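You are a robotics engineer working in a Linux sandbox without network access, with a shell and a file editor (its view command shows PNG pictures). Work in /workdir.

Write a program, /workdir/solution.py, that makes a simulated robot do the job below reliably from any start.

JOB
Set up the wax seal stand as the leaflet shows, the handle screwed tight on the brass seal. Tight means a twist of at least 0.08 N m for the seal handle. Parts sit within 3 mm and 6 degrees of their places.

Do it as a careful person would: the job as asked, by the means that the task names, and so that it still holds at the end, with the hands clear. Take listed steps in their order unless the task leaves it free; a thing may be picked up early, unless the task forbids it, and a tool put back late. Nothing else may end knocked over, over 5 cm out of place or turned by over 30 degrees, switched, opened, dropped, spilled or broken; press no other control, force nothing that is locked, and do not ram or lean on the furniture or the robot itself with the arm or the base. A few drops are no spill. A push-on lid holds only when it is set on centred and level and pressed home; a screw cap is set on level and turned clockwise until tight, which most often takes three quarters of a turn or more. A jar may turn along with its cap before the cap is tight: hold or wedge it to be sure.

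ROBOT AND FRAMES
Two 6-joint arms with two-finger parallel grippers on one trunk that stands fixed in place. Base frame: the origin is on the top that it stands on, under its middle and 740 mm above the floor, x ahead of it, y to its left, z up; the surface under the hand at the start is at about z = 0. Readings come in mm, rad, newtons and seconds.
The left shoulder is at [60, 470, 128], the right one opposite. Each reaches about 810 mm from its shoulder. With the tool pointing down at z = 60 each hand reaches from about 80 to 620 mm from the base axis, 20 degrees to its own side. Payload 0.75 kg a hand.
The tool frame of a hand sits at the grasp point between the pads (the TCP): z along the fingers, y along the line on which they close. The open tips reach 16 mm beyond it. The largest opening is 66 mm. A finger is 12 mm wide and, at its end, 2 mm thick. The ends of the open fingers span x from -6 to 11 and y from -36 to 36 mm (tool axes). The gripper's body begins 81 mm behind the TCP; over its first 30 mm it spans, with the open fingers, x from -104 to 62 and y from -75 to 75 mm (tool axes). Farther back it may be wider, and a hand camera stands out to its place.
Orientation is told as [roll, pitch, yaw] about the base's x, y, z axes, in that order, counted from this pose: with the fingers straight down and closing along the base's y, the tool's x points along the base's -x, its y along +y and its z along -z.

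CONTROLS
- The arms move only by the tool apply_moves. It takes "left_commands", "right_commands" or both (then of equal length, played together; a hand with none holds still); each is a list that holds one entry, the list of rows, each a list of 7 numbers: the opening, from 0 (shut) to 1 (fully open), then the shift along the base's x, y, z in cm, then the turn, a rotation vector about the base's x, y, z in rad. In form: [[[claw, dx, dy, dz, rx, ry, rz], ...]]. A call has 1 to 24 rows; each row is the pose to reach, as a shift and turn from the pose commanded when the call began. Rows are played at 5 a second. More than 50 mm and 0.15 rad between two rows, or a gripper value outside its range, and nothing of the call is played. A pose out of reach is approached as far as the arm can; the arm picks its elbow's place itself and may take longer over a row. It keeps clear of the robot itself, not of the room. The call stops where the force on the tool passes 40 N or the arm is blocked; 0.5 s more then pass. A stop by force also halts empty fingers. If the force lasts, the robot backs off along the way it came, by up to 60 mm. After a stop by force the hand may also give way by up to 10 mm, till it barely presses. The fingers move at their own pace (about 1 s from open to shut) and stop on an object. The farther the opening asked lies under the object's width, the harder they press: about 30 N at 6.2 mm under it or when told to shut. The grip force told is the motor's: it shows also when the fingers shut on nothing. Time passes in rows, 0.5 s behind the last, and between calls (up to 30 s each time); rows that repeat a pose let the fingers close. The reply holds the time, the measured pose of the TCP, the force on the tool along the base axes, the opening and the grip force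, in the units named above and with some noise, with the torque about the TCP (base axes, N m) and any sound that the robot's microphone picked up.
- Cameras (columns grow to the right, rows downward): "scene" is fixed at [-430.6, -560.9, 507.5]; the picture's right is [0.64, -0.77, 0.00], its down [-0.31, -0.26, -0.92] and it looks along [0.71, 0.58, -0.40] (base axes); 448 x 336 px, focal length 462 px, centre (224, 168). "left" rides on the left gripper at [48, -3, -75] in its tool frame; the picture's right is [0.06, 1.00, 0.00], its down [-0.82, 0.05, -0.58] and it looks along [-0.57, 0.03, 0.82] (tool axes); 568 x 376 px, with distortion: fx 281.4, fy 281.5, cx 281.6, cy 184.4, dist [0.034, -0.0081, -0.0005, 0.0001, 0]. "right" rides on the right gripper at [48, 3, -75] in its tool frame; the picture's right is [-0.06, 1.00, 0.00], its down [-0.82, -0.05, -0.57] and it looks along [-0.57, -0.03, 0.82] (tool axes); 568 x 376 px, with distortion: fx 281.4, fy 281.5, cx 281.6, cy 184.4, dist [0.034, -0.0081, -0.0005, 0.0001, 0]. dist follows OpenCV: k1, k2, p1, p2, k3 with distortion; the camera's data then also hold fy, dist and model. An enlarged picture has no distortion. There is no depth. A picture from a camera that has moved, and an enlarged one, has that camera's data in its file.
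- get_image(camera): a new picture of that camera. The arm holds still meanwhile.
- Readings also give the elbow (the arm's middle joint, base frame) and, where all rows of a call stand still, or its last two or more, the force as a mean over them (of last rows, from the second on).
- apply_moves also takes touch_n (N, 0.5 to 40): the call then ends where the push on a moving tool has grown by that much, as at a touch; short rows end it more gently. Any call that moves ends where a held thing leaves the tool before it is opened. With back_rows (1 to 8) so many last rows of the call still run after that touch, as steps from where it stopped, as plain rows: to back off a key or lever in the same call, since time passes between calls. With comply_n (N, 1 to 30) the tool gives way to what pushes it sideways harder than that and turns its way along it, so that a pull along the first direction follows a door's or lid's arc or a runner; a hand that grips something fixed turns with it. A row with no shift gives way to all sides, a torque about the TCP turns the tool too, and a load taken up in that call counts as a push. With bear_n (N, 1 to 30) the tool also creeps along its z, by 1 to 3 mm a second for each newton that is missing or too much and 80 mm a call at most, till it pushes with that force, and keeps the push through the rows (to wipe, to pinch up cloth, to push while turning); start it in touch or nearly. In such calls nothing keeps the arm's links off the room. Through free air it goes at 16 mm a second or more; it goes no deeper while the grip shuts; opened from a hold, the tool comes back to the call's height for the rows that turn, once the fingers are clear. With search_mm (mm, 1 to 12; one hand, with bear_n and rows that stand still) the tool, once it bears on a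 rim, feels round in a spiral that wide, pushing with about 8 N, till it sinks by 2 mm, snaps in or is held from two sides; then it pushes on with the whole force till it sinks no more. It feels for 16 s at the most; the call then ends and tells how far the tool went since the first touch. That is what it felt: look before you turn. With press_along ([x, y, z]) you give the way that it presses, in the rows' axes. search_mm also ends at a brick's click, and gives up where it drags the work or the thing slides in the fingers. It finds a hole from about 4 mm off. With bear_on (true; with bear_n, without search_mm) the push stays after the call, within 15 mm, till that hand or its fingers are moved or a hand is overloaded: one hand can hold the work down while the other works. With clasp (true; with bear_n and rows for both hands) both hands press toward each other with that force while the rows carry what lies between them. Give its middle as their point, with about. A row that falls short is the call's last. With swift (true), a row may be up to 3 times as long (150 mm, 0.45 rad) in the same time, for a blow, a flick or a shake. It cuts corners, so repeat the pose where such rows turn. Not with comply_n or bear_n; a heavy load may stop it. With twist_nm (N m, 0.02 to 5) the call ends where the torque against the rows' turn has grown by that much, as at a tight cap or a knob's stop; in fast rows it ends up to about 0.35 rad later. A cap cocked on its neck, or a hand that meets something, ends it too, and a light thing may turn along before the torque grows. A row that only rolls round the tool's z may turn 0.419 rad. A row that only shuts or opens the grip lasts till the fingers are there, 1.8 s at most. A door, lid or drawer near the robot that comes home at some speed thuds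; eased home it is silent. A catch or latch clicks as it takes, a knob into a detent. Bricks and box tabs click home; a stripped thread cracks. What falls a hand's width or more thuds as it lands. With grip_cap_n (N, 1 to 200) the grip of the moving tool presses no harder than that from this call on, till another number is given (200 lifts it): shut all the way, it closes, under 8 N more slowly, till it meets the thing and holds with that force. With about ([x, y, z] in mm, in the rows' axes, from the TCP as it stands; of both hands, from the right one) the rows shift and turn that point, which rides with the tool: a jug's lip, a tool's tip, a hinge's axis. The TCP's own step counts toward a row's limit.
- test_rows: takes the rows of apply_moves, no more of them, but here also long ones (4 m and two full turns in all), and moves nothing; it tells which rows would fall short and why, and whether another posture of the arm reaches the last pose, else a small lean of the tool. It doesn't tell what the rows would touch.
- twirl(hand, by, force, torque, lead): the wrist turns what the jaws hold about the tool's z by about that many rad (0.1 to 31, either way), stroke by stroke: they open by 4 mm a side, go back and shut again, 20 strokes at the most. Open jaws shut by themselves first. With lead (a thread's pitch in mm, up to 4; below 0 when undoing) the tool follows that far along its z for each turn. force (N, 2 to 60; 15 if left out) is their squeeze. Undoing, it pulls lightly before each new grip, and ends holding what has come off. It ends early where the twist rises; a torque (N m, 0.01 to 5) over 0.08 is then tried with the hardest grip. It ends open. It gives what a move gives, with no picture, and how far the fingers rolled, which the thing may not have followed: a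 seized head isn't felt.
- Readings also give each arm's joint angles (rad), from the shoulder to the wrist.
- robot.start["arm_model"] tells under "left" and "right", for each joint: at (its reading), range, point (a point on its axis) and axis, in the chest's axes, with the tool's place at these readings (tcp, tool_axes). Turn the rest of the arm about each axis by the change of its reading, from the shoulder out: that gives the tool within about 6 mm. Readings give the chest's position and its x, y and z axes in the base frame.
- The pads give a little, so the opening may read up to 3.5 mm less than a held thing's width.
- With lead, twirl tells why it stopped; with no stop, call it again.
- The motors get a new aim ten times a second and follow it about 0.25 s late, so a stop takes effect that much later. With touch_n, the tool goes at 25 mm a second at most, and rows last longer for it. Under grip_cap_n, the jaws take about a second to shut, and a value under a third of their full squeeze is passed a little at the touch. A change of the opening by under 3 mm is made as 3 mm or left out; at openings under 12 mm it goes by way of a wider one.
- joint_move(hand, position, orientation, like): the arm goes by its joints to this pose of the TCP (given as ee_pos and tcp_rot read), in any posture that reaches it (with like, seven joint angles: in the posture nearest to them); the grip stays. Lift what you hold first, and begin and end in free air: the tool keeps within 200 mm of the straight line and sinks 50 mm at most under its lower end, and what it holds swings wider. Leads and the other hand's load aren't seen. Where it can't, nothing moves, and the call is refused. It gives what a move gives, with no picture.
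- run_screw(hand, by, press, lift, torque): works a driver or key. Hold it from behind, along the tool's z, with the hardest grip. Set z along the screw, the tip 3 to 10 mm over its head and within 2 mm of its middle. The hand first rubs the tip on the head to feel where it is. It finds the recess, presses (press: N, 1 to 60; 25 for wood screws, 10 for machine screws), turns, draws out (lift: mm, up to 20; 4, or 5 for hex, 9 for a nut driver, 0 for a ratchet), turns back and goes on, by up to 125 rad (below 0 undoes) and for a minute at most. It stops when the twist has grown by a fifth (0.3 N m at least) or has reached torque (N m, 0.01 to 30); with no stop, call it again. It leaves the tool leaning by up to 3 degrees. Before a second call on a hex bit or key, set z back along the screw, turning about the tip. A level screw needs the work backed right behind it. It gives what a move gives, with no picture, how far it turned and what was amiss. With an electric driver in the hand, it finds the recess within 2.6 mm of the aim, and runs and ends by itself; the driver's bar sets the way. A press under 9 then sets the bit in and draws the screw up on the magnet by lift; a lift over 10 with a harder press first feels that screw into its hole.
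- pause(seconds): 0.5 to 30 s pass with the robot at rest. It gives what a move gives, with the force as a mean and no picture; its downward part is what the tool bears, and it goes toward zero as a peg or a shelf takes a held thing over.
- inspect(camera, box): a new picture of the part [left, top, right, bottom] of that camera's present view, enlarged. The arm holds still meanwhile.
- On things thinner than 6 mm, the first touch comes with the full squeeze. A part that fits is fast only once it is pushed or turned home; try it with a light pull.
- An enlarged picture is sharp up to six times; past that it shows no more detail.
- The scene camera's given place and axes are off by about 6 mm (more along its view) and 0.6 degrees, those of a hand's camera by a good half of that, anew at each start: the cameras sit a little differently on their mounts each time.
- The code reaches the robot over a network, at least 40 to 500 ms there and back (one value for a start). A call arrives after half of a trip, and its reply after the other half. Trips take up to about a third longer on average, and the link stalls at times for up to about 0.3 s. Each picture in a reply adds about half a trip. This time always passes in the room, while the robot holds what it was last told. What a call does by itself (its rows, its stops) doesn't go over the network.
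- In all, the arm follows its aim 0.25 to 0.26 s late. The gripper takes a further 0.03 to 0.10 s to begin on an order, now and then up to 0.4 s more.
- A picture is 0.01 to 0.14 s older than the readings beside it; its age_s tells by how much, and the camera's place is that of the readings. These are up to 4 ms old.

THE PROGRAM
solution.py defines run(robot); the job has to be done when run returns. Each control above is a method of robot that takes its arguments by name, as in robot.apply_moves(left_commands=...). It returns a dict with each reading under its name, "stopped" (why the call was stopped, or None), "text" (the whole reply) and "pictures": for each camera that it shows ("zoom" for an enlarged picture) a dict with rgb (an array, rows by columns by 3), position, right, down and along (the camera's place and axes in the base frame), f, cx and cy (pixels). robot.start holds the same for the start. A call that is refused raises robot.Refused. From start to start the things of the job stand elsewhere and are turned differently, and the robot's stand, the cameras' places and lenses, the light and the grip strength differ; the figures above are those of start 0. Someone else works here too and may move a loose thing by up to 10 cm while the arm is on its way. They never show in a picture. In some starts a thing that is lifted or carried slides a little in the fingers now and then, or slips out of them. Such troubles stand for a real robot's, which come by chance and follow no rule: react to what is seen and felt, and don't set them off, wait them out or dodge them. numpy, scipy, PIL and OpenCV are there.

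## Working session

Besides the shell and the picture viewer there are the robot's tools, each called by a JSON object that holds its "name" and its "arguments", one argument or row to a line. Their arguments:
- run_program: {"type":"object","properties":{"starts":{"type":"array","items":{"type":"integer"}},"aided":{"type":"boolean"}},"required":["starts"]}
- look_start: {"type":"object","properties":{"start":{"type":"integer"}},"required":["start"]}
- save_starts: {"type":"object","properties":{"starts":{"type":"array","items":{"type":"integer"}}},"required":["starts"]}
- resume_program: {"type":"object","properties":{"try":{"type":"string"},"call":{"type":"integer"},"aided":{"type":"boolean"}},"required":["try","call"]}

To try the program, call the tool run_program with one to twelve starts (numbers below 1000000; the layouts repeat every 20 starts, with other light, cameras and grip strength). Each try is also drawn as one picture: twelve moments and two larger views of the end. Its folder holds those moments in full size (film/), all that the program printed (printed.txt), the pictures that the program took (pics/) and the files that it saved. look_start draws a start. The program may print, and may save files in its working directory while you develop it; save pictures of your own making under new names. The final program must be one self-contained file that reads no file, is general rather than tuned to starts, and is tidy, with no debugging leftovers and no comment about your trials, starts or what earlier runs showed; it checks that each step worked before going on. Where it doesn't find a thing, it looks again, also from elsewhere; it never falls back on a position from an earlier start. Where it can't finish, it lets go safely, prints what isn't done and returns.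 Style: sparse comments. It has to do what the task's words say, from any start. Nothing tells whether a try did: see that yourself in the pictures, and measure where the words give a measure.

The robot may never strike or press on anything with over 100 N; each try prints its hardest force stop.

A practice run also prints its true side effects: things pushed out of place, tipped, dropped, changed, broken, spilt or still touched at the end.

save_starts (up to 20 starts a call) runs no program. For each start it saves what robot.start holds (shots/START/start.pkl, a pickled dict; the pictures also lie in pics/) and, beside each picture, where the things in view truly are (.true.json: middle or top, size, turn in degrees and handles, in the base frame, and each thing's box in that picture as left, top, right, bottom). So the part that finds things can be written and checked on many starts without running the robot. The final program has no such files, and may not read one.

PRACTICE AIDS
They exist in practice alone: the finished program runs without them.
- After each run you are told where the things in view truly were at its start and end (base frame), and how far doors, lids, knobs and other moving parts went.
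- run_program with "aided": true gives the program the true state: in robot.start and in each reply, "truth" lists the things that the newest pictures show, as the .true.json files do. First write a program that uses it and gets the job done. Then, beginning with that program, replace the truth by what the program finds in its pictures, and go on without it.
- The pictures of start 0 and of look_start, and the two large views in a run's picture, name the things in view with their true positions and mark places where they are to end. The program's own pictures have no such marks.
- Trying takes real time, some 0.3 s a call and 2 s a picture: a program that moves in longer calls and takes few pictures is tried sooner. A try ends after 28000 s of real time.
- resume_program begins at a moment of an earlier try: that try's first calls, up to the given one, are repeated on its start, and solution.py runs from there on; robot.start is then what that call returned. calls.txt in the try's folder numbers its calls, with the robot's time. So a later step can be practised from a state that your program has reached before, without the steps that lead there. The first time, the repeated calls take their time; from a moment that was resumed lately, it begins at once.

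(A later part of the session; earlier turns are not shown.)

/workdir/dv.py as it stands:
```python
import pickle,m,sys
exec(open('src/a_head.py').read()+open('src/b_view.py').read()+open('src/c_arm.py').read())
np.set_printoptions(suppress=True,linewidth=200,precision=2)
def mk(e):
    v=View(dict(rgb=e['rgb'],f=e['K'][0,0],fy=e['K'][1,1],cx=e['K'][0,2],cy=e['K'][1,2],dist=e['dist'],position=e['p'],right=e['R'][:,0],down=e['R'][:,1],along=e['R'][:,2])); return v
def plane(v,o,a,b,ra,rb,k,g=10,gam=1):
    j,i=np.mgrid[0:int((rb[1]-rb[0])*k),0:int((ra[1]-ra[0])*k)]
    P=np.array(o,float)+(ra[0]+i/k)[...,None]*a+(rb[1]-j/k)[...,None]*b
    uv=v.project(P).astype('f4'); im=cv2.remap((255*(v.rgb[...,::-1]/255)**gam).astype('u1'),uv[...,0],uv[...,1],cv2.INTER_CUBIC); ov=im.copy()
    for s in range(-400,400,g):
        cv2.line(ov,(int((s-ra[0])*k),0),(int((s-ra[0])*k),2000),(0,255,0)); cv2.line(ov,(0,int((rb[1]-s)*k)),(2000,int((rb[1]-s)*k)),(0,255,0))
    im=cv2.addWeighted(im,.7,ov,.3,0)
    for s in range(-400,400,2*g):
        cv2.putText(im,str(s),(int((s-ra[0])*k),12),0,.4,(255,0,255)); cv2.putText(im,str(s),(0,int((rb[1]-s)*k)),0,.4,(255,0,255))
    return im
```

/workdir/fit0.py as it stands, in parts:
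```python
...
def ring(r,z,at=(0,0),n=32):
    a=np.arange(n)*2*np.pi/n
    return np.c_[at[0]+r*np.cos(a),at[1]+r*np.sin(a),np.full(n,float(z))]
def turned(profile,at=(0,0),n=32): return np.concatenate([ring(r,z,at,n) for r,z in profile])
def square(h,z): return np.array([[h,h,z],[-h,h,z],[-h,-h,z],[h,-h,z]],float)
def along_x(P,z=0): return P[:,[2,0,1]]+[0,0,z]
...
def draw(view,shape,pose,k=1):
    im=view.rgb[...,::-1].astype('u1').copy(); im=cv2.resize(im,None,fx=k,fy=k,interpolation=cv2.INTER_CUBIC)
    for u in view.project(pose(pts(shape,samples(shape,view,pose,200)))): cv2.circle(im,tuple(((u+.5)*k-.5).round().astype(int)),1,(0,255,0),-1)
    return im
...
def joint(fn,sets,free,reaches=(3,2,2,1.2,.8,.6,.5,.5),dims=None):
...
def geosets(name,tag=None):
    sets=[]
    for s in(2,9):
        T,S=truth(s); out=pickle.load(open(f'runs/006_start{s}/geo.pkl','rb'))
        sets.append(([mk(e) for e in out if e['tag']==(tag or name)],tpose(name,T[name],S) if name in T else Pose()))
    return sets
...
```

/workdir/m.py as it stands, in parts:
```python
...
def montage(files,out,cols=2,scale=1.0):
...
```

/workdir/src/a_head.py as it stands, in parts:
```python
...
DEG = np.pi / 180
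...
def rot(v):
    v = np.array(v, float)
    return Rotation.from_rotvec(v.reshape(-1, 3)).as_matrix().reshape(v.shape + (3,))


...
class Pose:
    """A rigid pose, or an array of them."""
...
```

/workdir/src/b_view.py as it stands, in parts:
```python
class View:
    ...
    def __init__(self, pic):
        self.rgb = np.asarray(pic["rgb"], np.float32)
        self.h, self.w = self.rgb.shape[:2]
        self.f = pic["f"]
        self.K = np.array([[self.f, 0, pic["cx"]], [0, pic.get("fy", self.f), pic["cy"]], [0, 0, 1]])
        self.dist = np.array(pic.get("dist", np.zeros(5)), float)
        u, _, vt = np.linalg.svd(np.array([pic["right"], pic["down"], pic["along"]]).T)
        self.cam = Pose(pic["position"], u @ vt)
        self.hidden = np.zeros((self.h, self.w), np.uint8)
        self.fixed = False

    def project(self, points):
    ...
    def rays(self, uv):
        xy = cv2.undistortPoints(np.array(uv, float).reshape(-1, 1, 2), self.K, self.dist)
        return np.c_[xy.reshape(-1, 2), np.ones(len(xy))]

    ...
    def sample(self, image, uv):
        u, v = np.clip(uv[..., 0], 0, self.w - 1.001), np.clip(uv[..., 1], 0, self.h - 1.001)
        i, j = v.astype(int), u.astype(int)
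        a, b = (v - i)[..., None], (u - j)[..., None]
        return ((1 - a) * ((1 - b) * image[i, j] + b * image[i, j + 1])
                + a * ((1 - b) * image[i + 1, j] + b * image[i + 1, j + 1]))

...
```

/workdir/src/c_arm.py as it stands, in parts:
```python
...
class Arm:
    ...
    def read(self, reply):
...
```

View /workdir/v/a.png

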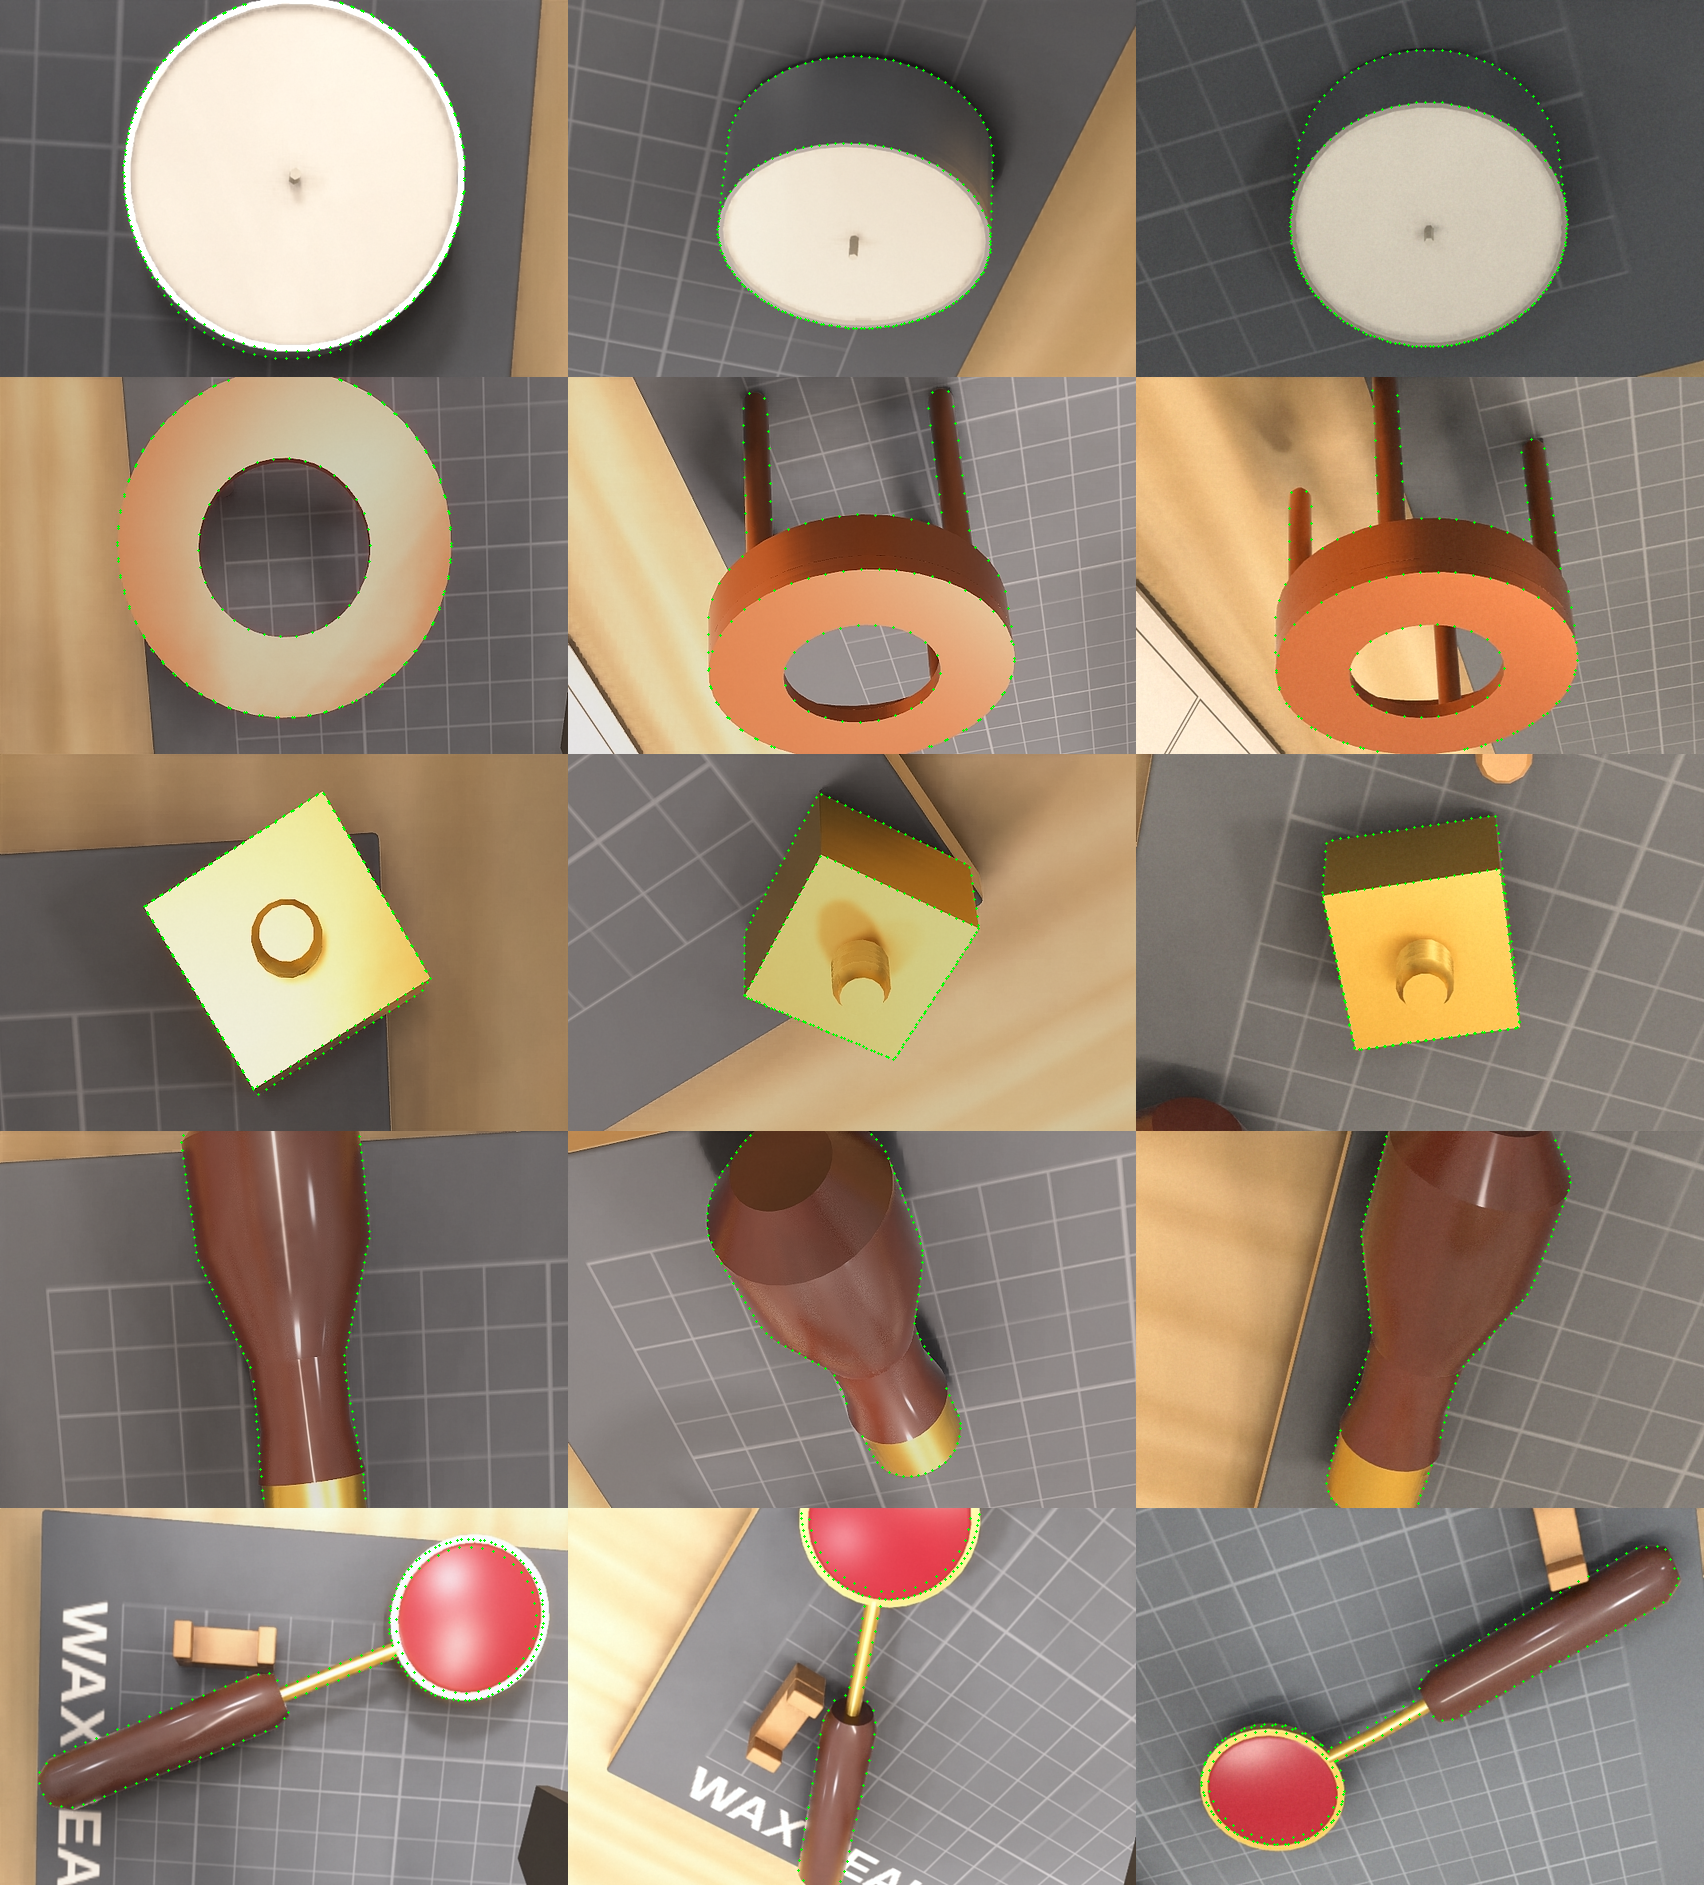

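```bash
cd /workdir && cat > t1.py <<'E'
from fit0 import *
def gridoff(v,z=8.):
    g=cv2.GaussianBlur(v.rgb.mean(2),(0,0),2)[...,None]; res=[]
    for k in(0,1):
        L=np.arange(-70,111,10.) if k==0 else np.arange(-230,231,10.); M=(np.arange(-235,236,10.) if k==0 else np.arange(-75,116,10.))
        P=np.array([[a,b,z] if k==0 else [b,a,z] for a in L for b in M]); uv=v.project(P); ok=(uv>12).all(1)&(uv<[556,364]).all(1); P=P[ok]
        t=np.arange(-2,2.01,.05); pr=v.sample(g,v.project(P[:,None]+t[:,None]*np.eye(3)[k]))[...,0]
        good=(np.ptp(pr,axis=1)<45)&(pr.max(1)-np.maximum(pr[:,0],pr[:,-1])>4)
        d=t[pr.argmax(1)][good]; res.append((np.median(d) if len(d) else np.nan,len(d)))
    return res
for s in(2,9):
    out=pickle.load(open(f'runs/006_start{s}/geo.pkl','rb'))
    for e in out:
        if e['tag'] in('grip','finger'): continue
        v=mk(e); r=gridoff(v); d=v.rays([[284,188]])[0]@v.cam.R.T
        o=np.array([r[0][0],r[1][0],0]); 
        print(e['tag'],e['side'],np.array(r).ravel(),'slope',d[:2]/-d[2],'in cam',o@v.cam.R[:,:2])
E
python3 t1.py; cat runs/006_start2/pics/*zoom*.json | head -c 700
```

```text
tea light left [0.1 8.  0.  5. ] slope [0.03 0.15] in cam [0.1  0.01]
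tea light left [ 0.33 12.    0.23 12.  ] slope [ 0.51 -0.15] in cam [0.31 0.17]
tea light left [ 0.3  21.    0.08 20.  ] slope [ 0.2  -1.09] in cam [0.31 0.02]
wax stove right [-0.05 25.    0.1  37.  ] slope [ 0.   -0.13] in cam [0.06 0.1 ]
wax stove right [ 0.2  28.    0.35 29.  ] slope [0.54 0.16] in cam [0.28 0.21]
wax stove right [ 0.   52.    0.43 42.  ] slope [0.2  1.09] in cam [0.09 0.16]
melting spoon left [ 0.25 40.   -0.25 41.  ] slope [0.02 0.14] in cam [0.23 0.26]
melting spoon left [ 0.45 61.    0.05 60.  ] slope [ 0.51 -0.17] in cam [0.17 0.29]
melting spoon left [-0.15 63.   -0.3  61.  ] slope [-0.56 -0.35] in cam [0.17 0.19]
melting spoon left [-1.35 19.   -0.4   2.  ] slope [ 0.22 -1.06] in cam [-1.41  0.02]
brass seal right [-0.15  2.    0.    3.  ] slope [ 0.01 -0.13] in cam [ 0.15 -0.01]
brass seal right [0.25 7.   0.65 8.  ] slope [0.53 0.19] in cam [0.55 0.29]
brass seal right [-0.4   5.   -0.07  6.  ] slope [-0.55  0.33] in cam [0.28 0.18]
brass seal right [-0.3   9.    0.05 11.  ] slope [-0.27  0.55] in cam [0.23 0.14]
seal handle right [-0.2 25.   0.3 18. ] slope [ 0.02 -0.12] in cam [0.22 0.29]
seal handle right [ 0.38 20.    0.23 24.  ] slope [0.52 0.16] in cam [0.11 0.3 ]
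seal handle right [-0.15 39.   -0.05 41.  ] slope [0.21 1.1 ] in cam [ 0.14 -0.04]
fork left [ 0.4  51.   -0.25 44.  ] slope [0.03 0.14] in cam [0.38 0.27]
fork left [ 0.65 44.    0.15 48.  ] slope [ 0.51 -0.15] in cam [0.33 0.4 ]
fork left [-0.1 30.  -0.4 33. ] slope [-0.56 -0.36] in cam [0.28 0.21]
fork left [ 0.7  43.   -0.35 41.  ] slope [ 0.24 -1.08] in cam [0.6  0.22]
square right [nan 0.  0.9 1. ] slope [ 0.01 -0.13] in cam [nan nan]
square right [ 0.4   9.   -0.02  6.  ] slope [0.54 0.17] in cam [-0.14  0.26]
square right [-0.55  2.   -0.3   3.  ] slope [-0.56  0.33] in cam [0.55 0.16]
square right [0.25 1.   0.45 7.  ] slope [0.23 1.12] in cam [-0.14  0.22]
round right [ nan 0.   0.55 1.  ] slope [0.53 0.17] in cam [nan nan]
round right [-0.75  1.    0.38  2.  ] slope [-0.56  0.34] in cam [0.1  0.53]
round right [ nan 0.   0.95 3.  ] slope [0.23 1.13] in cam [nan nan]
tea light left [ 0.4  7.  -0.2  9. ] slope [-0.01  0.12] in cam [0.39 0.22]
tea light left [ 0.4  15.    0.13 14.  ] slope [ 0.55 -0.17] in cam [0.23 0.24]
tea light left [ 0.55 26.   -0.55 22.  ] slope [ 0.21 -1.12] in cam [0.41 0.29]
wax stove right [ 0.2  6.   0.4 11. ] slope [0.55 0.16] in cam [0.32 0.22]
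wax stove right [-0.15 42.    0.8  25.  ] slope [0.22 1.13] in cam [0.33 0.3 ]
melting spoon left [ 0.2  83.   -0.27 84.  ] slope [0.   0.11] in cam [0.18 0.28]
melting spoon left [ 0.35 89.    0.15 85.  ] slope [ 0.55 -0.18] in cam [0.25 0.2 ]
melting spoon left [ 0.05 70.   -0.35 75.  ] slope [-0.59 -0.33] in cam [0.32 0.11]
melting spoon left [  0.45 135.    -0.15 109.  ] slope [ 0.25 -1.13] in cam [0.4  0.12]
brass seal right [-0.35 19.   -0.1  20.  ] slope [ 0.02 -0.12] in cam [ 0.34 -0.12]
brass seal right [ 0.25 28.    0.2  22.  ] slope [0.52 0.16] in cam [0.12 0.2 ]
brass seal right [-0.55 29.   -0.05 26.  ] slope [-0.57  0.36] in cam [0.35 0.26]
brass seal right [-0.1 46.   0.6 47. ] slope [0.23 1.08] in cam [0.24 0.24]
seal handle right [-0.2  14.    0.25 16.  ] slope [ 0.01 -0.11] in cam [0.22 0.23]
seal handle right [ 0.3 19.   0.5 21. ] slope [0.52 0.15] in cam [0.4 0.3]
seal handle right [-0.35 20.    0.15 22.  ] slope [-0.58  0.36] in cam [0.06 0.23]
seal handle right [ 0.28 28.    1.3  14.  ] slope [0.24 1.08] in cam [0.04 0.57]
fork left [ 0.55 47.    0.25 50.  ] slope [ 0.54 -0.17] in cam [0.4  0.32]
fork left [ 0.1 32.  -0.2 28. ] slope [-0.6  -0.35] in cam [0.22 0.02]
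fork left [ 0.5 56.  -0.1 59. ] slope [ 0.25 -1.14] in cam [0.47 0.1 ]
square right [  nan  0.   -0.85  3.  ] slope [ 0.02 -0.12] in cam [nan nan]
square right [ 0.1   5.   -0.05  5.  ] slope [0.53 0.15] in cam [-0.08  0.06]
square right [-0.55  2.   -0.3   3.  ] slope [-0.56  0.35] in cam [0.55 0.16]
square right [0.28 2.   0.15 6.  ] slope [0.23 1.08] in cam [-0.23  0.09]
round right [nan 0.  0.7 1. ] slope [0.54 0.17] in cam [nan nan]
round right [ nan 0.   0.55 2.  ] slope [-0.58  0.35] in cam [nan nan]
round right [-0.35  2.    0.18  4.  ] slope [0.24 1.06] in cam [0.38 0.04]
{"position": [183.5, -169.0, 174.5], "right": [-0.9855, 0.169, -0.016], "down": [0.1294, 0.8086, 0.5739], "along": [0.11, 0.5635, -0.8187], "f": 566.6, "cx": 283.2, "cy": 248.6, "age_s": 0.025}{"position": [185.9, 229.9, 174.6], "right": [0.9708, 0.216, -0.1043], "down": [0.2367, -0.791, 0.5643], "along": [0.0394, -0.5725, -0.819], "f": 566.6, "cx": 283.2, "cy": 248.6, "age_s": 0.043}{"position": [308.2, 72.0, 208.7], "right": [0.9937, 0.0126, -0.1106], "down": [0.0346, -0.9795, 0.1982], "along": [-0.1058, -0.2009, -0.9739], "f": 1586.8, "cx": 239.8, "cy": 703.4, "age_s": 0.045}{"position": [200.1, 130.0, 223.1], "right": [0.3072, 0.9513, -0.0257], "down": [0.7279, -0.2176, 0.6501], "along":
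```

```bash
cd /workdir && python3 - <<'E'
s=open('src/b_view.py').read()
s=s.replace('''[[self.f, 0, pic["cx"]], [0, pic.get("fy", self.f), pic["cy"]], [0, 0, 1]])''','''[[self.f, 0, pic["cx"] - 0.5], [0, pic.get("fy", self.f), pic["cy"] - 0.5], [0, 0, 1]])''')
open('src/b_view.py','w').write(s)
s=open('dv.py').read()
s=s.replace("cx=e['K'][0,2],cy=e['K'][1,2]","cx=e['K'][0,2]+o,cy=e['K'][1,2]+o").replace("def mk(e):\n","def mk(e):\n    o=.5 if e.get('new') else .5*e['K'][0,0]/281.5\n")
open('dv.py','w').write(s)
E
cat > t1.py <<'E'
from fit0 import *
ims=[]
for name,fn,free,d in(('tea light',tea,['r','h'],{}),('wax stove',stove,['R','h','t','r','lr','ld'],{}),('brass seal',seal,['a','h','r','H'],{}),('seal handle',handle,'r0 z1 r1 z2 r2 z3 r3 z4 r4 z5 r5'.split(),{}),('melting spoon',spoon,'R rw zr rr x0 x1 r0 r1 x2 r2 x3 r3 zg'.split(),dict(zr=0,zg=0,r1=6.5,r2=6.5))):
    sets=geosets(name); print(name,[s[1].p for s in sets])
    sh,poses=joint(fn,sets,free,dims=d,**(dict(reaches=(3,3,2,2,2,1.2,.8,.6,.5,.5)) if 'spoon' in name else {}))
ims+=[draw(sets[i][0][j],sh,poses[i]) for i,j in((0,0),(0,2),(1,1))]
for tag,fn,free,d in(('round',pocket,['r'],{}),('square',lambda a=12.6:([],[square(a,28)+[0,-67.7,0]]),['a'],{}),('round',lambda r=3.15,d=25.6:([],[ring(r,28,a) for a in d*np.array([[1,0],[0,1],[-1,0],[0,-1]])]),['r','d'],{})):
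    sets=geosets(tag); sh,poses=joint(fn,sets,free,reaches=(1,1,.8,.5,.5)); print([p(np.concatenate(sh[1])).mean(0) for p in poses])
    ims+=[draw(sets[i][0][j],sh,poses[i]) for i,j in((0,0),(0,2),(1,1))]
m.montage(ims,'v/a.png',3,1)
E
python3 t1.py
```

```text
tea light [array([111.,  65.,   8.]), array([ 95., 216.,   8.])]
{'r': 19.11, 'h': 15.01} res [0.05 0.03 0.03 0.03 0.03 0.03] shift [0.05 0.13 0.18 0.07 0.07 0.06]
[111.13  65.24   8.84] [  0.11  -0.04 145.76] [ 0. -0.  1.] [-0.83  0.56  0.  ]
[ 95.31 216.16   8.99] [-0.12 -0.05 78.23] [-0.  0.  1.] [ 0.2   0.98 -0.  ]
wax stove [array([ 106. , -135. ,    8.5]), array([136. , -29. ,   8.5])]
{'R': 29.08, 'h': 52.73, 't': 12.01, 'r': 14.97, 'lr': 2.42, 'ld': 25.5} res [0.03 0.04 0.03 0.05 0.04] shift [0.03 0.08 0.11 0.12 0.13]
[ 106.32 -134.95    8.24] [  0.01   0.06 120.67] [0. 0. 1.] [-0.51  0.86 -0.  ]
[136.33 -28.82   8.41] [-0.01 -0.02 -0.83] [-0.  0.  1.] [ 1.   -0.01  0.  ]
brass seal [array([ -88. , -245. ,    8.5]), array([  -3. , -218. ,    8.5])]
{'a': 12.07, 'h': 16.04, 'r': 4.0, 'H': 25.0} res [0.01 0.03 0.01 0.02 0.01 0.01 0.02 0.02] shift [0.14 0.22 0.03 0.1  0.18 0.09 0.18 0.1 ]
[ -87.72 -245.      9.14] [-0.04  0.05 28.36] [0. 0. 1.] [ 0.88  0.48 -0.  ]
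[  -2.76 -217.95    9.05] [ -0.18   0.1  115.34] [-0.  0.  1.] [-0.43  0.9  -0.  ]
seal handle [array([  78.61, -196.77,   16.39]), array([ 103.31, -243.  ,   16.39])]
{'r0': 8.01, 'z1': 11.99, 'r1': 7.98, 'z2': 28.42, 'r2': 6.97, 'z3': 46.07, 'r3': 13.01, 'z4': 62.07, 'r4': 13.01, 'z5': 69.1, 'r5': 6.93} res [0.06 0.05 0.04 0.04 0.05 0.05 0.04] shift [0.09 0.16 0.06 0.14 0.18 0.1  0.25]
[  78.41 -196.4    15.67] [ 66.97 -63.78  76.19] [ 0.07 -0.99  0.11] [-0.03  0.11  0.99]
[ 103.19 -242.27   16.3 ] [ -0.27 -83.86   1.35] [-0.99 -0.01  0.11] [0.11 0.02 0.99]
melting spoon [array([ -0.58, 239.38,  18.  ]), array([-15.21, 150.61,  18.  ])]
{'R': 17.18, 'rw': 16.05, 'zr': 0.55, 'rr': 1.56, 'x0': 44.92, 'x1': 49.15, 'r0': 4.76, 'r1': 6.28, 'x2': 100.02, 'r2': 6.23, 'x3': 104.76, 'r3': 4.04, 'zg': 1.22} res [0.21 0.22 0.16 0.26 0.11 0.28 0.23 0.17] shift [0.08 0.24 0.12 0.3  0.2  0.07 0.16 0.1 ]
[ -0.4  239.63  18.61] [   4.04   -1.42 -155.22] [-0.05  0.01  1.  ] [-0.91 -0.42 -0.05]
[-15.03 151.36  20.78] [ -4.46   1.98 103.29] [-0.03  0.07  1.  ] [-0.23  0.97 -0.07]
{'r': 19.66} res [0.04 0.04 0.22 0.04 0.04 0.09] shift [0.21 0.23 0.32 0.06 0.33 0.35]
[0.16 0.24 1.34] [ 0.34  0.07 -0.5 ] [ 0.   -0.01  1.  ] [ 1.   -0.01 -0.  ]
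[0.47 0.17 1.57] [ 0.11 -0.21 -1.02] [-0. -0.  1.] [ 1.   -0.02  0.  ]
[array([ 0.19,  0.07, 29.34]), array([ 0.37,  0.12, 29.57])]
{'a': 12.48} res [0.05 0.04 0.02 0.27 0.03 0.04 0.02 0.01] shift [0.15 0.31 0.09 0.29 0.06 0.2  0.2  0.24]
[ 0.33 -0.25  1.35] [-0.27 -0.2  -0.02] [-0.  0.  1.] [ 1. -0.  0.]
[ 0.44 -0.41  1.05] [-0.54 -0.2  -0.06] [-0.    0.01  1.  ] [ 1. -0.  0.]
[array([  0.2 , -67.81,  29.67]), array([  0.28, -67.85,  29.69])]
{'r': 3.12, 'd': 25.53} res [0.02 0.02 0.17 0.01 0.02 0.04] shift [0.21 0.22 0.33 0.07 0.3  0.36]
[0.16 0.11 1.39] [ 0.08  0.05 -0.01] [ 0. -0.  1.] [ 1. -0. -0.]
[0.44 0.12 1.61] [-0.09 -0.14 -0.03] [-0.  0.  1.] [ 1. -0.  0.]
[array([ 0.18,  0.07, 29.39]), array([ 0.37,  0.16, 29.61])]
```

View /workdir/v/a.png

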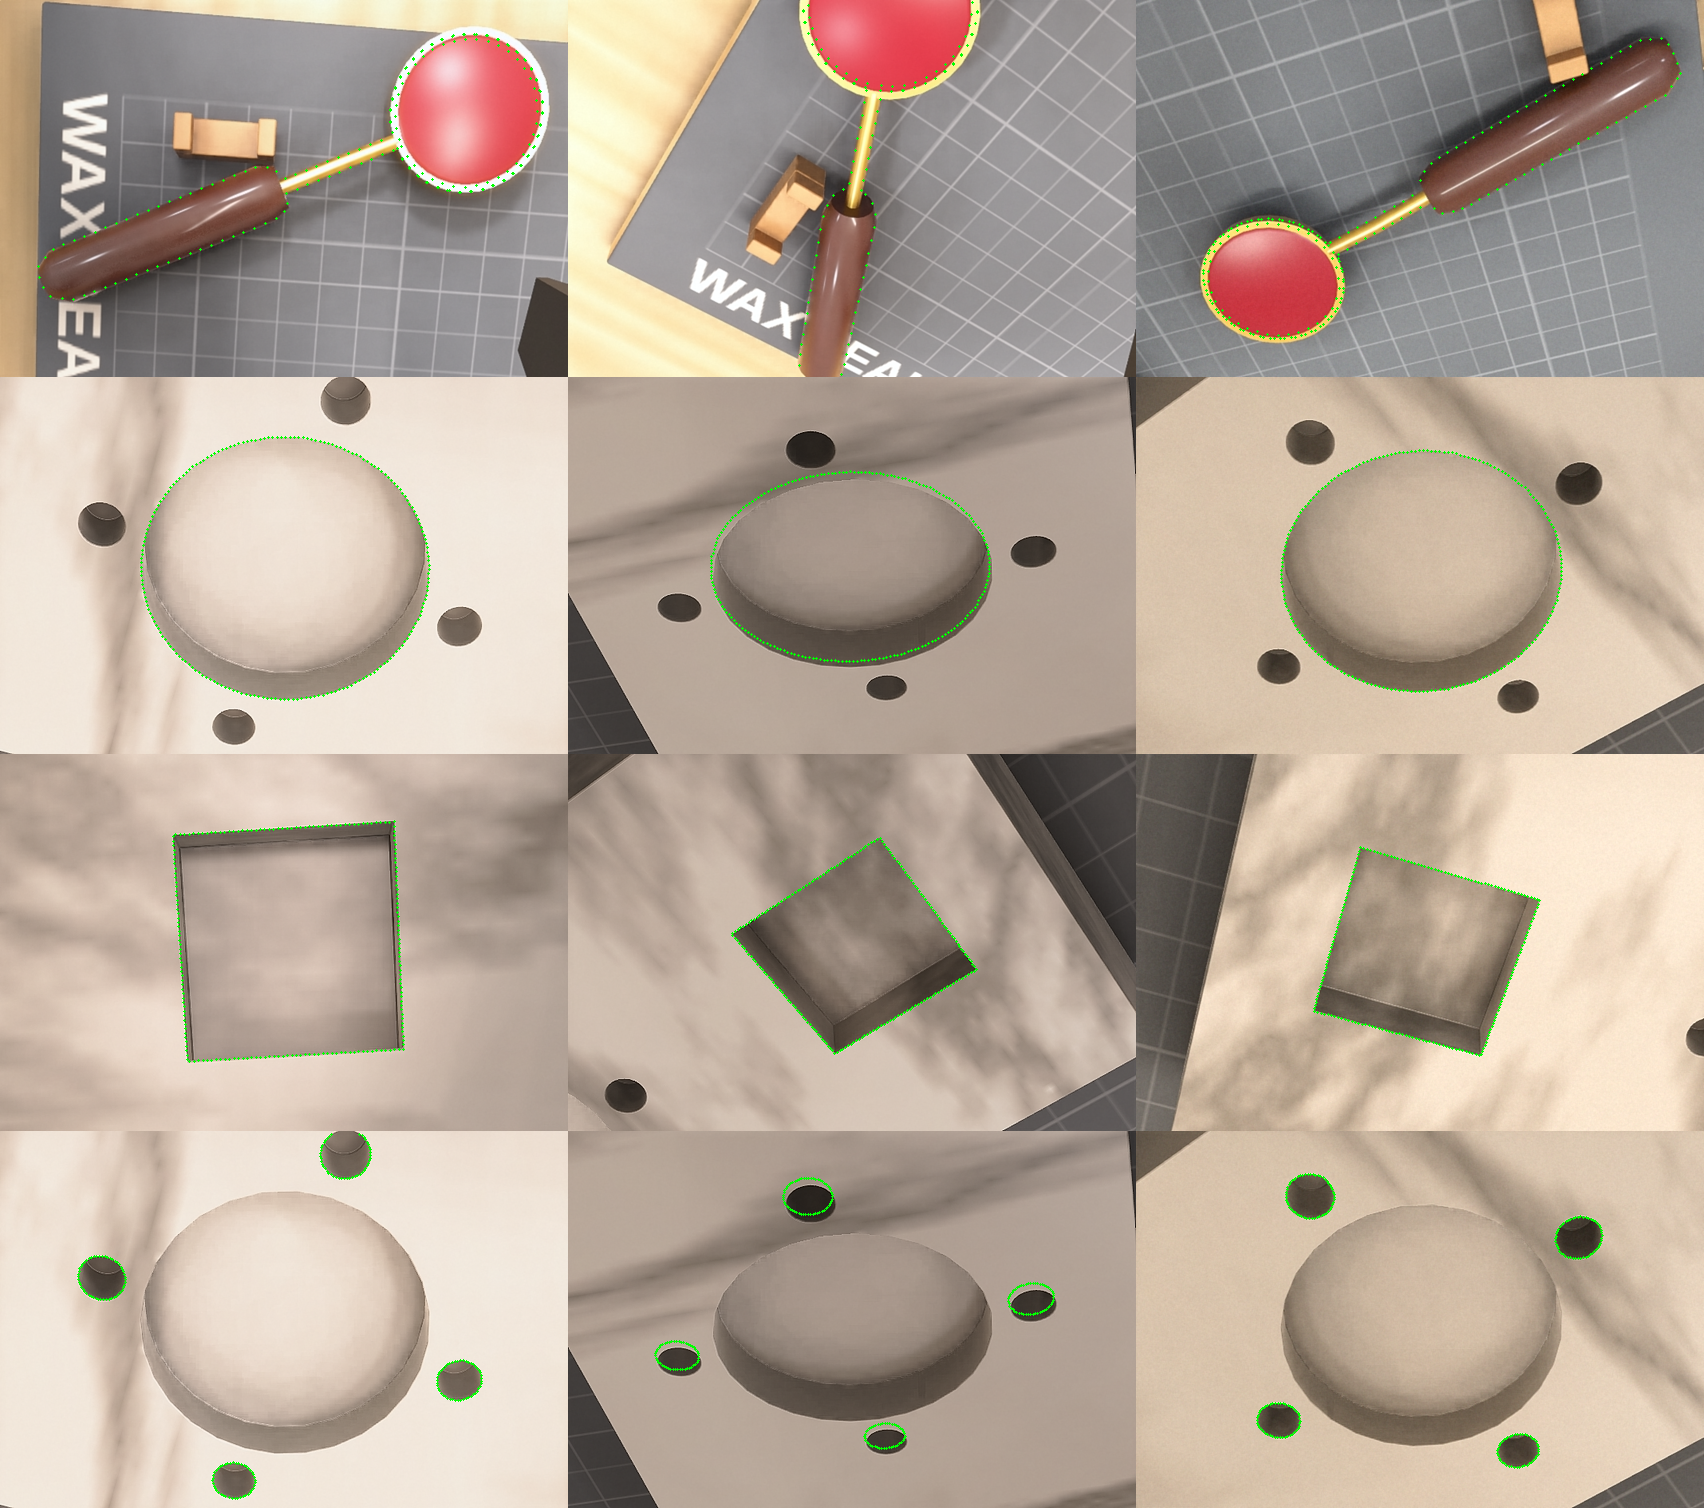

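```bash
cd /workdir && cat > t1.py <<'E'
from fit0 import *
ims=[]
def spoon(R=17.5,zr=0.,zr1=2.,rr=1.6,x0=45.,x1=49.,r0=4.8,r1=6.3,x2=100.,r2=6.3,x3=104.7,r3=4.,d=10.,rb=8.,rm=14.,zg=2.,zg1=2.):
    rod=along_x(turned([(rr,R+1),(rr,x0)],n=12)); rod[:,2]+=np.interp(rod[:,0],[R,x0],[zr,zr1])
    g=along_x(turned([(r0,x0),(r1,x1),(r2,x2),(r3,x3)])); g[:,2]+=np.interp(g[:,0],[x0,x3],[zg,zg1])
    return [turned([(rb,-d),(rm,-d/2),(R,0)]),rod,g],[ring(R,0)]
sets=geosets('melting spoon')
for i,p in enumerate((Pose([-.3,239.6,21],rot(Z*-155.2*DEG)),Pose([-14.8,151.2,21],rot(Z*103.3*DEG)))): sets[i]=(sets[i][0],p)
sh,poses=joint(spoon,sets,'R zr zr1 rr x0 x1 r0 r1 x2 r2 x3 r3 zg d rb rm'.split(),reaches=(3,3,3,3,3,2,2,2,2,1.2,1.2,.8,.6,.5,.5))
ims+=[draw(v,sh,poses[i]) for i in(0,1) for v in sets[i][0]]
for tag,fn,free,d in(('round',lambda r=19.7:([],[ring(r,30)]),['r'],{}),('square',lambda a=12.6:([],[square(a,30)+[0,-68,0]]),['a'],{}),('round',lambda r=3.15,d=25.6:([],[ring(r,30,a) for a in d*np.array([[1,0],[0,1],[-1,0],[0,-1]])]),['r','d'],{})):
    sets=geosets(tag); sh,poses=joint(fn,sets,free,reaches=(1,1,.8,.5,.5)); print([p(np.concatenate(sh[1])).mean(0) for p in poses])
    if tag=='square': ims+=[plane(sets[0][0][j],[0,-68,z],X,Y,(-20,20),(-20,20),9,g=5) for j,z in((3,24),(3,22))]
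sets=geosets('round');ims+=[plane(sets[0][0][j],[0,0,z],X,Y,(-30,30),(-30,30),6,g=5) for j,z in((2,24),(2,22))]
m.montage(ims,'v/a.png',3,1)
E
python3 t1.py
```

```text
{'R': 17.3, 'zr': 1.44, 'zr1': 1.92, 'rr': 1.6, 'x0': 45.01, 'x1': 48.81, 'r0': 5.19, 'r1': 6.13, 'x2': 100.12, 'r2': 6.17, 'x3': 104.3, 'r3': 3.37, 'zg': 2.7, 'd': 10.06, 'rb': 7.91, 'rm': 13.88} res [0.23 0.36 0.14 0.18 0.05 0.18 0.17 0.1 ] shift [0.44 0.42 0.53 0.45 0.2  0.03 0.06 0.13]
[ -0.78 239.73  19.61] [   1.95    1.61 -155.08] [-0.02 -0.03  1.  ] [-0.91 -0.42 -0.03]
[-14.99 151.54  21.27] [ -2.43   0.08 103.36] [-0.03  0.02  1.  ] [-0.23  0.97 -0.03]
{'r': 19.64} res [0.04 0.04 0.03 0.04 0.04 0.03] shift [0.12 0.17 0.3  0.1  0.29 0.36]
[ 0.06  0.21 -0.15] [ 0.07  0.11 -0.14] [ 0. -0.  1.] [ 1. -0. -0.]
[ 0.45  0.08 -0.34] [-0.07 -0.15 -0.43] [-0.  0.  1.] [ 1.   -0.01  0.  ]
[array([ 0.11,  0.18, 29.85]), array([ 0.37,  0.12, 29.66])]
{'a': 12.47} res [0.04 0.02 0.02 0.01 0.05 0.03 0.02 0.01] shift [0.21 0.11 0.07 0.16 0.07 0.21 0.19 0.25]
[ 0.45 -0.05 -0.54] [-0.35 -0.1  -0.05] [-0.    0.01  1.  ] [ 1. -0.  0.]
[ 0.46 -0.12 -0.85] [-0.49 -0.2  -0.06] [-0.    0.01  1.  ] [ 1. -0.  0.]
[array([  0.33, -67.86,  29.88]), array([  0.27, -67.86,  29.73])]
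{'r': 3.12, 'd': 25.51} res [0.02 0.02 0.01 0.02 0.02 0.03] shift [0.13 0.19 0.29 0.1  0.28 0.37]
[ 0.06  0.2  -0.13] [ 0.04  0.09 -0.02] [ 0. -0.  1.] [ 1. -0. -0.]
[ 0.44  0.09 -0.32] [-0.06 -0.14 -0.04] [-0.  0.  1.] [ 1. -0.  0.]
[array([ 0.11,  0.18, 29.87]), array([ 0.37,  0.12, 29.68])]
```

View /workdir/v/a.png

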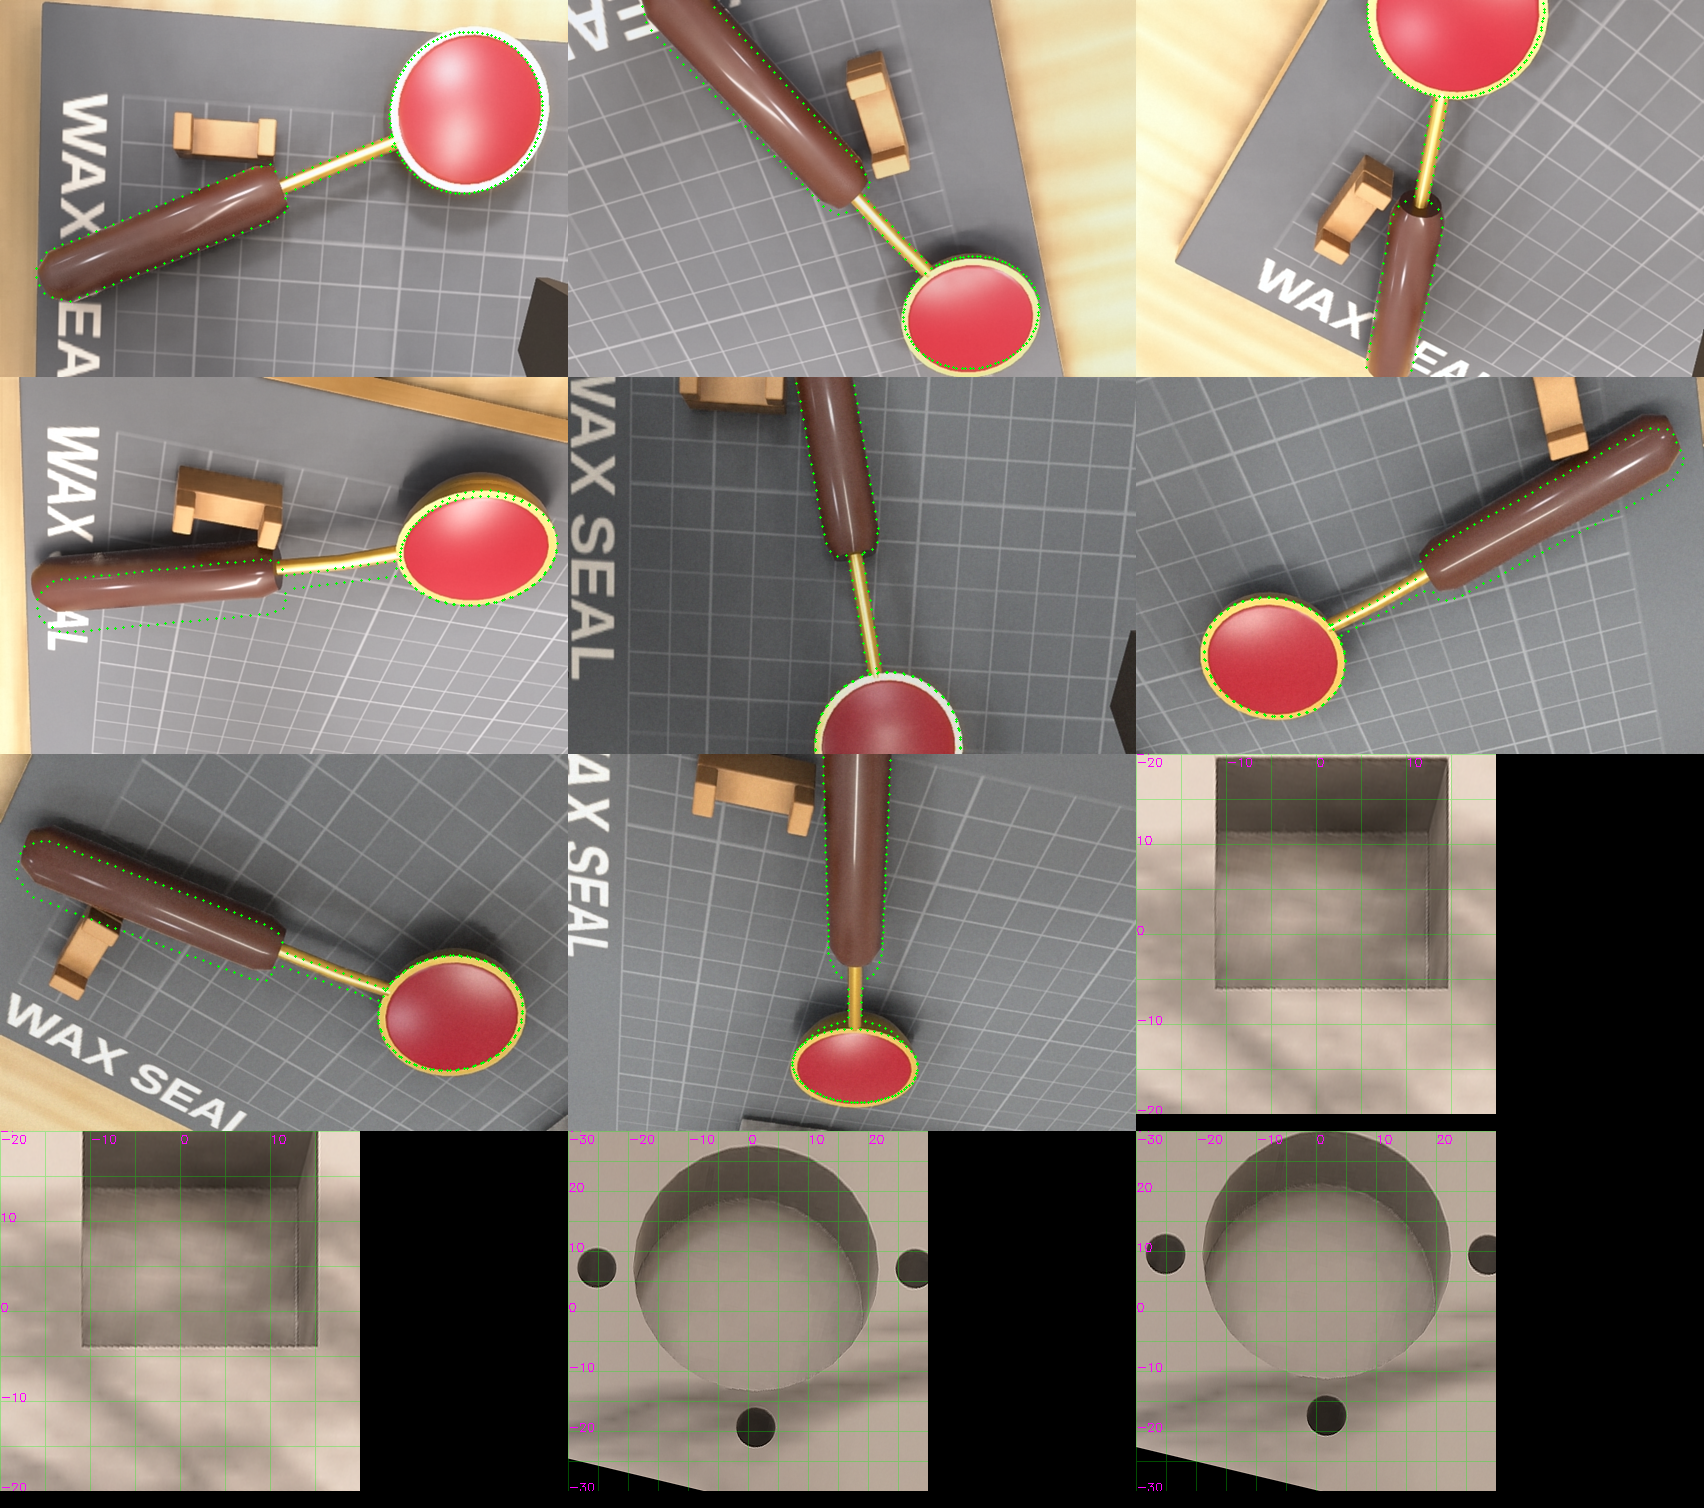

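```bash
cd /workdir && cat > t1.py <<'E'
from fit0 import *
ims=[]
def spoon(R=17.5,zr=-1.5,zr1=-3.,rr=1.6,x0=45.,x1=49.,r0=4.8,r1=6.5,x2=100.,r2=6.5,x3=104.7,r3=4.,d=12.,rb=9.,rm=15.5,zg=-3.,zg1=-3.):
    rod=along_x(turned([(rr,R+1),(rr,x0)],n=12)); rod[:,2]+=np.interp(rod[:,0],[R,x0],[zr,zr1])
    g=along_x(turned([(r0,x0),(r1,x1),(r2,x2),(r3,x3)])); g[:,2]+=np.interp(g[:,0],[x0,x3],[zg,zg1])
    return [turned([(rb,-d),(rm,-d/2),(R,0)]),rod,g],[ring(R,0)]
sets=geosets('melting spoon')
for i,p in enumerate((Pose([-.5,239.6,21],rot(Z*-155.2*DEG)@rot(Y*.03)),Pose([-14.8,151.2,21],rot(Z*103.3*DEG)@rot(Y*.03)))): sets[i]=(sets[i][0],p)
sh,poses=joint(spoon,sets,'R zr zr1 rr x0 x1 r0 r1 x2 r2 x3 r3 zg zg1 d rb rm'.split(),reaches=(2,2,2,2,2,2,1.2,1.2,1.2,.8,.8,.6,.5,.5))
ims+=[draw(v,sh,poses[i]) for i in(0,1) for v in sets[i][0]]
print([p(np.concatenate(sh[0][k:k+1]))[:,2].min() for p in poses for k in(0,2)])
v=sets[0][0][3];p=poses[0]; ims.append(plane(v,p.p,p.R[:,0],p.R[:,2],(-20,70),(-30,30),6,g=5))
m.montage(ims,'v/a.png',3,1)
E
python3 t1.py
```

```text
{'R': 17.67, 'zr': -0.94, 'zr1': -1.13, 'rr': 1.65, 'x0': 45.19, 'x1': 49.08, 'r0': 4.9, 'r1': 6.28, 'x2': 100.82, 'r2': 6.23, 'x3': 105.19, 'r3': 3.79, 'zg': -1.31, 'zg1': -3.67, 'd': 12.6, 'rb': 9.92, 'rm': 15.4} res [0.07 0.09 0.09 0.24 0.03 0.1  0.11 0.1 ] shift [0.19 0.49 0.22 0.67 0.06 0.11 0.08 0.12]
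[ -0.41 239.77  20.17] [   0.85    4.72 -154.97] [ 0.   -0.06  1.  ] [-0.91 -0.42 -0.02]
[-14.99 151.06  21.32] [ -2.71   0.16 103.38] [-0.03  0.03  1.  ] [-0.23  0.97 -0.03]
[np.float64(6.995620334313804), np.float64(8.111550809124243), np.float64(8.323671200741048), np.float64(8.196847625392106)]
```

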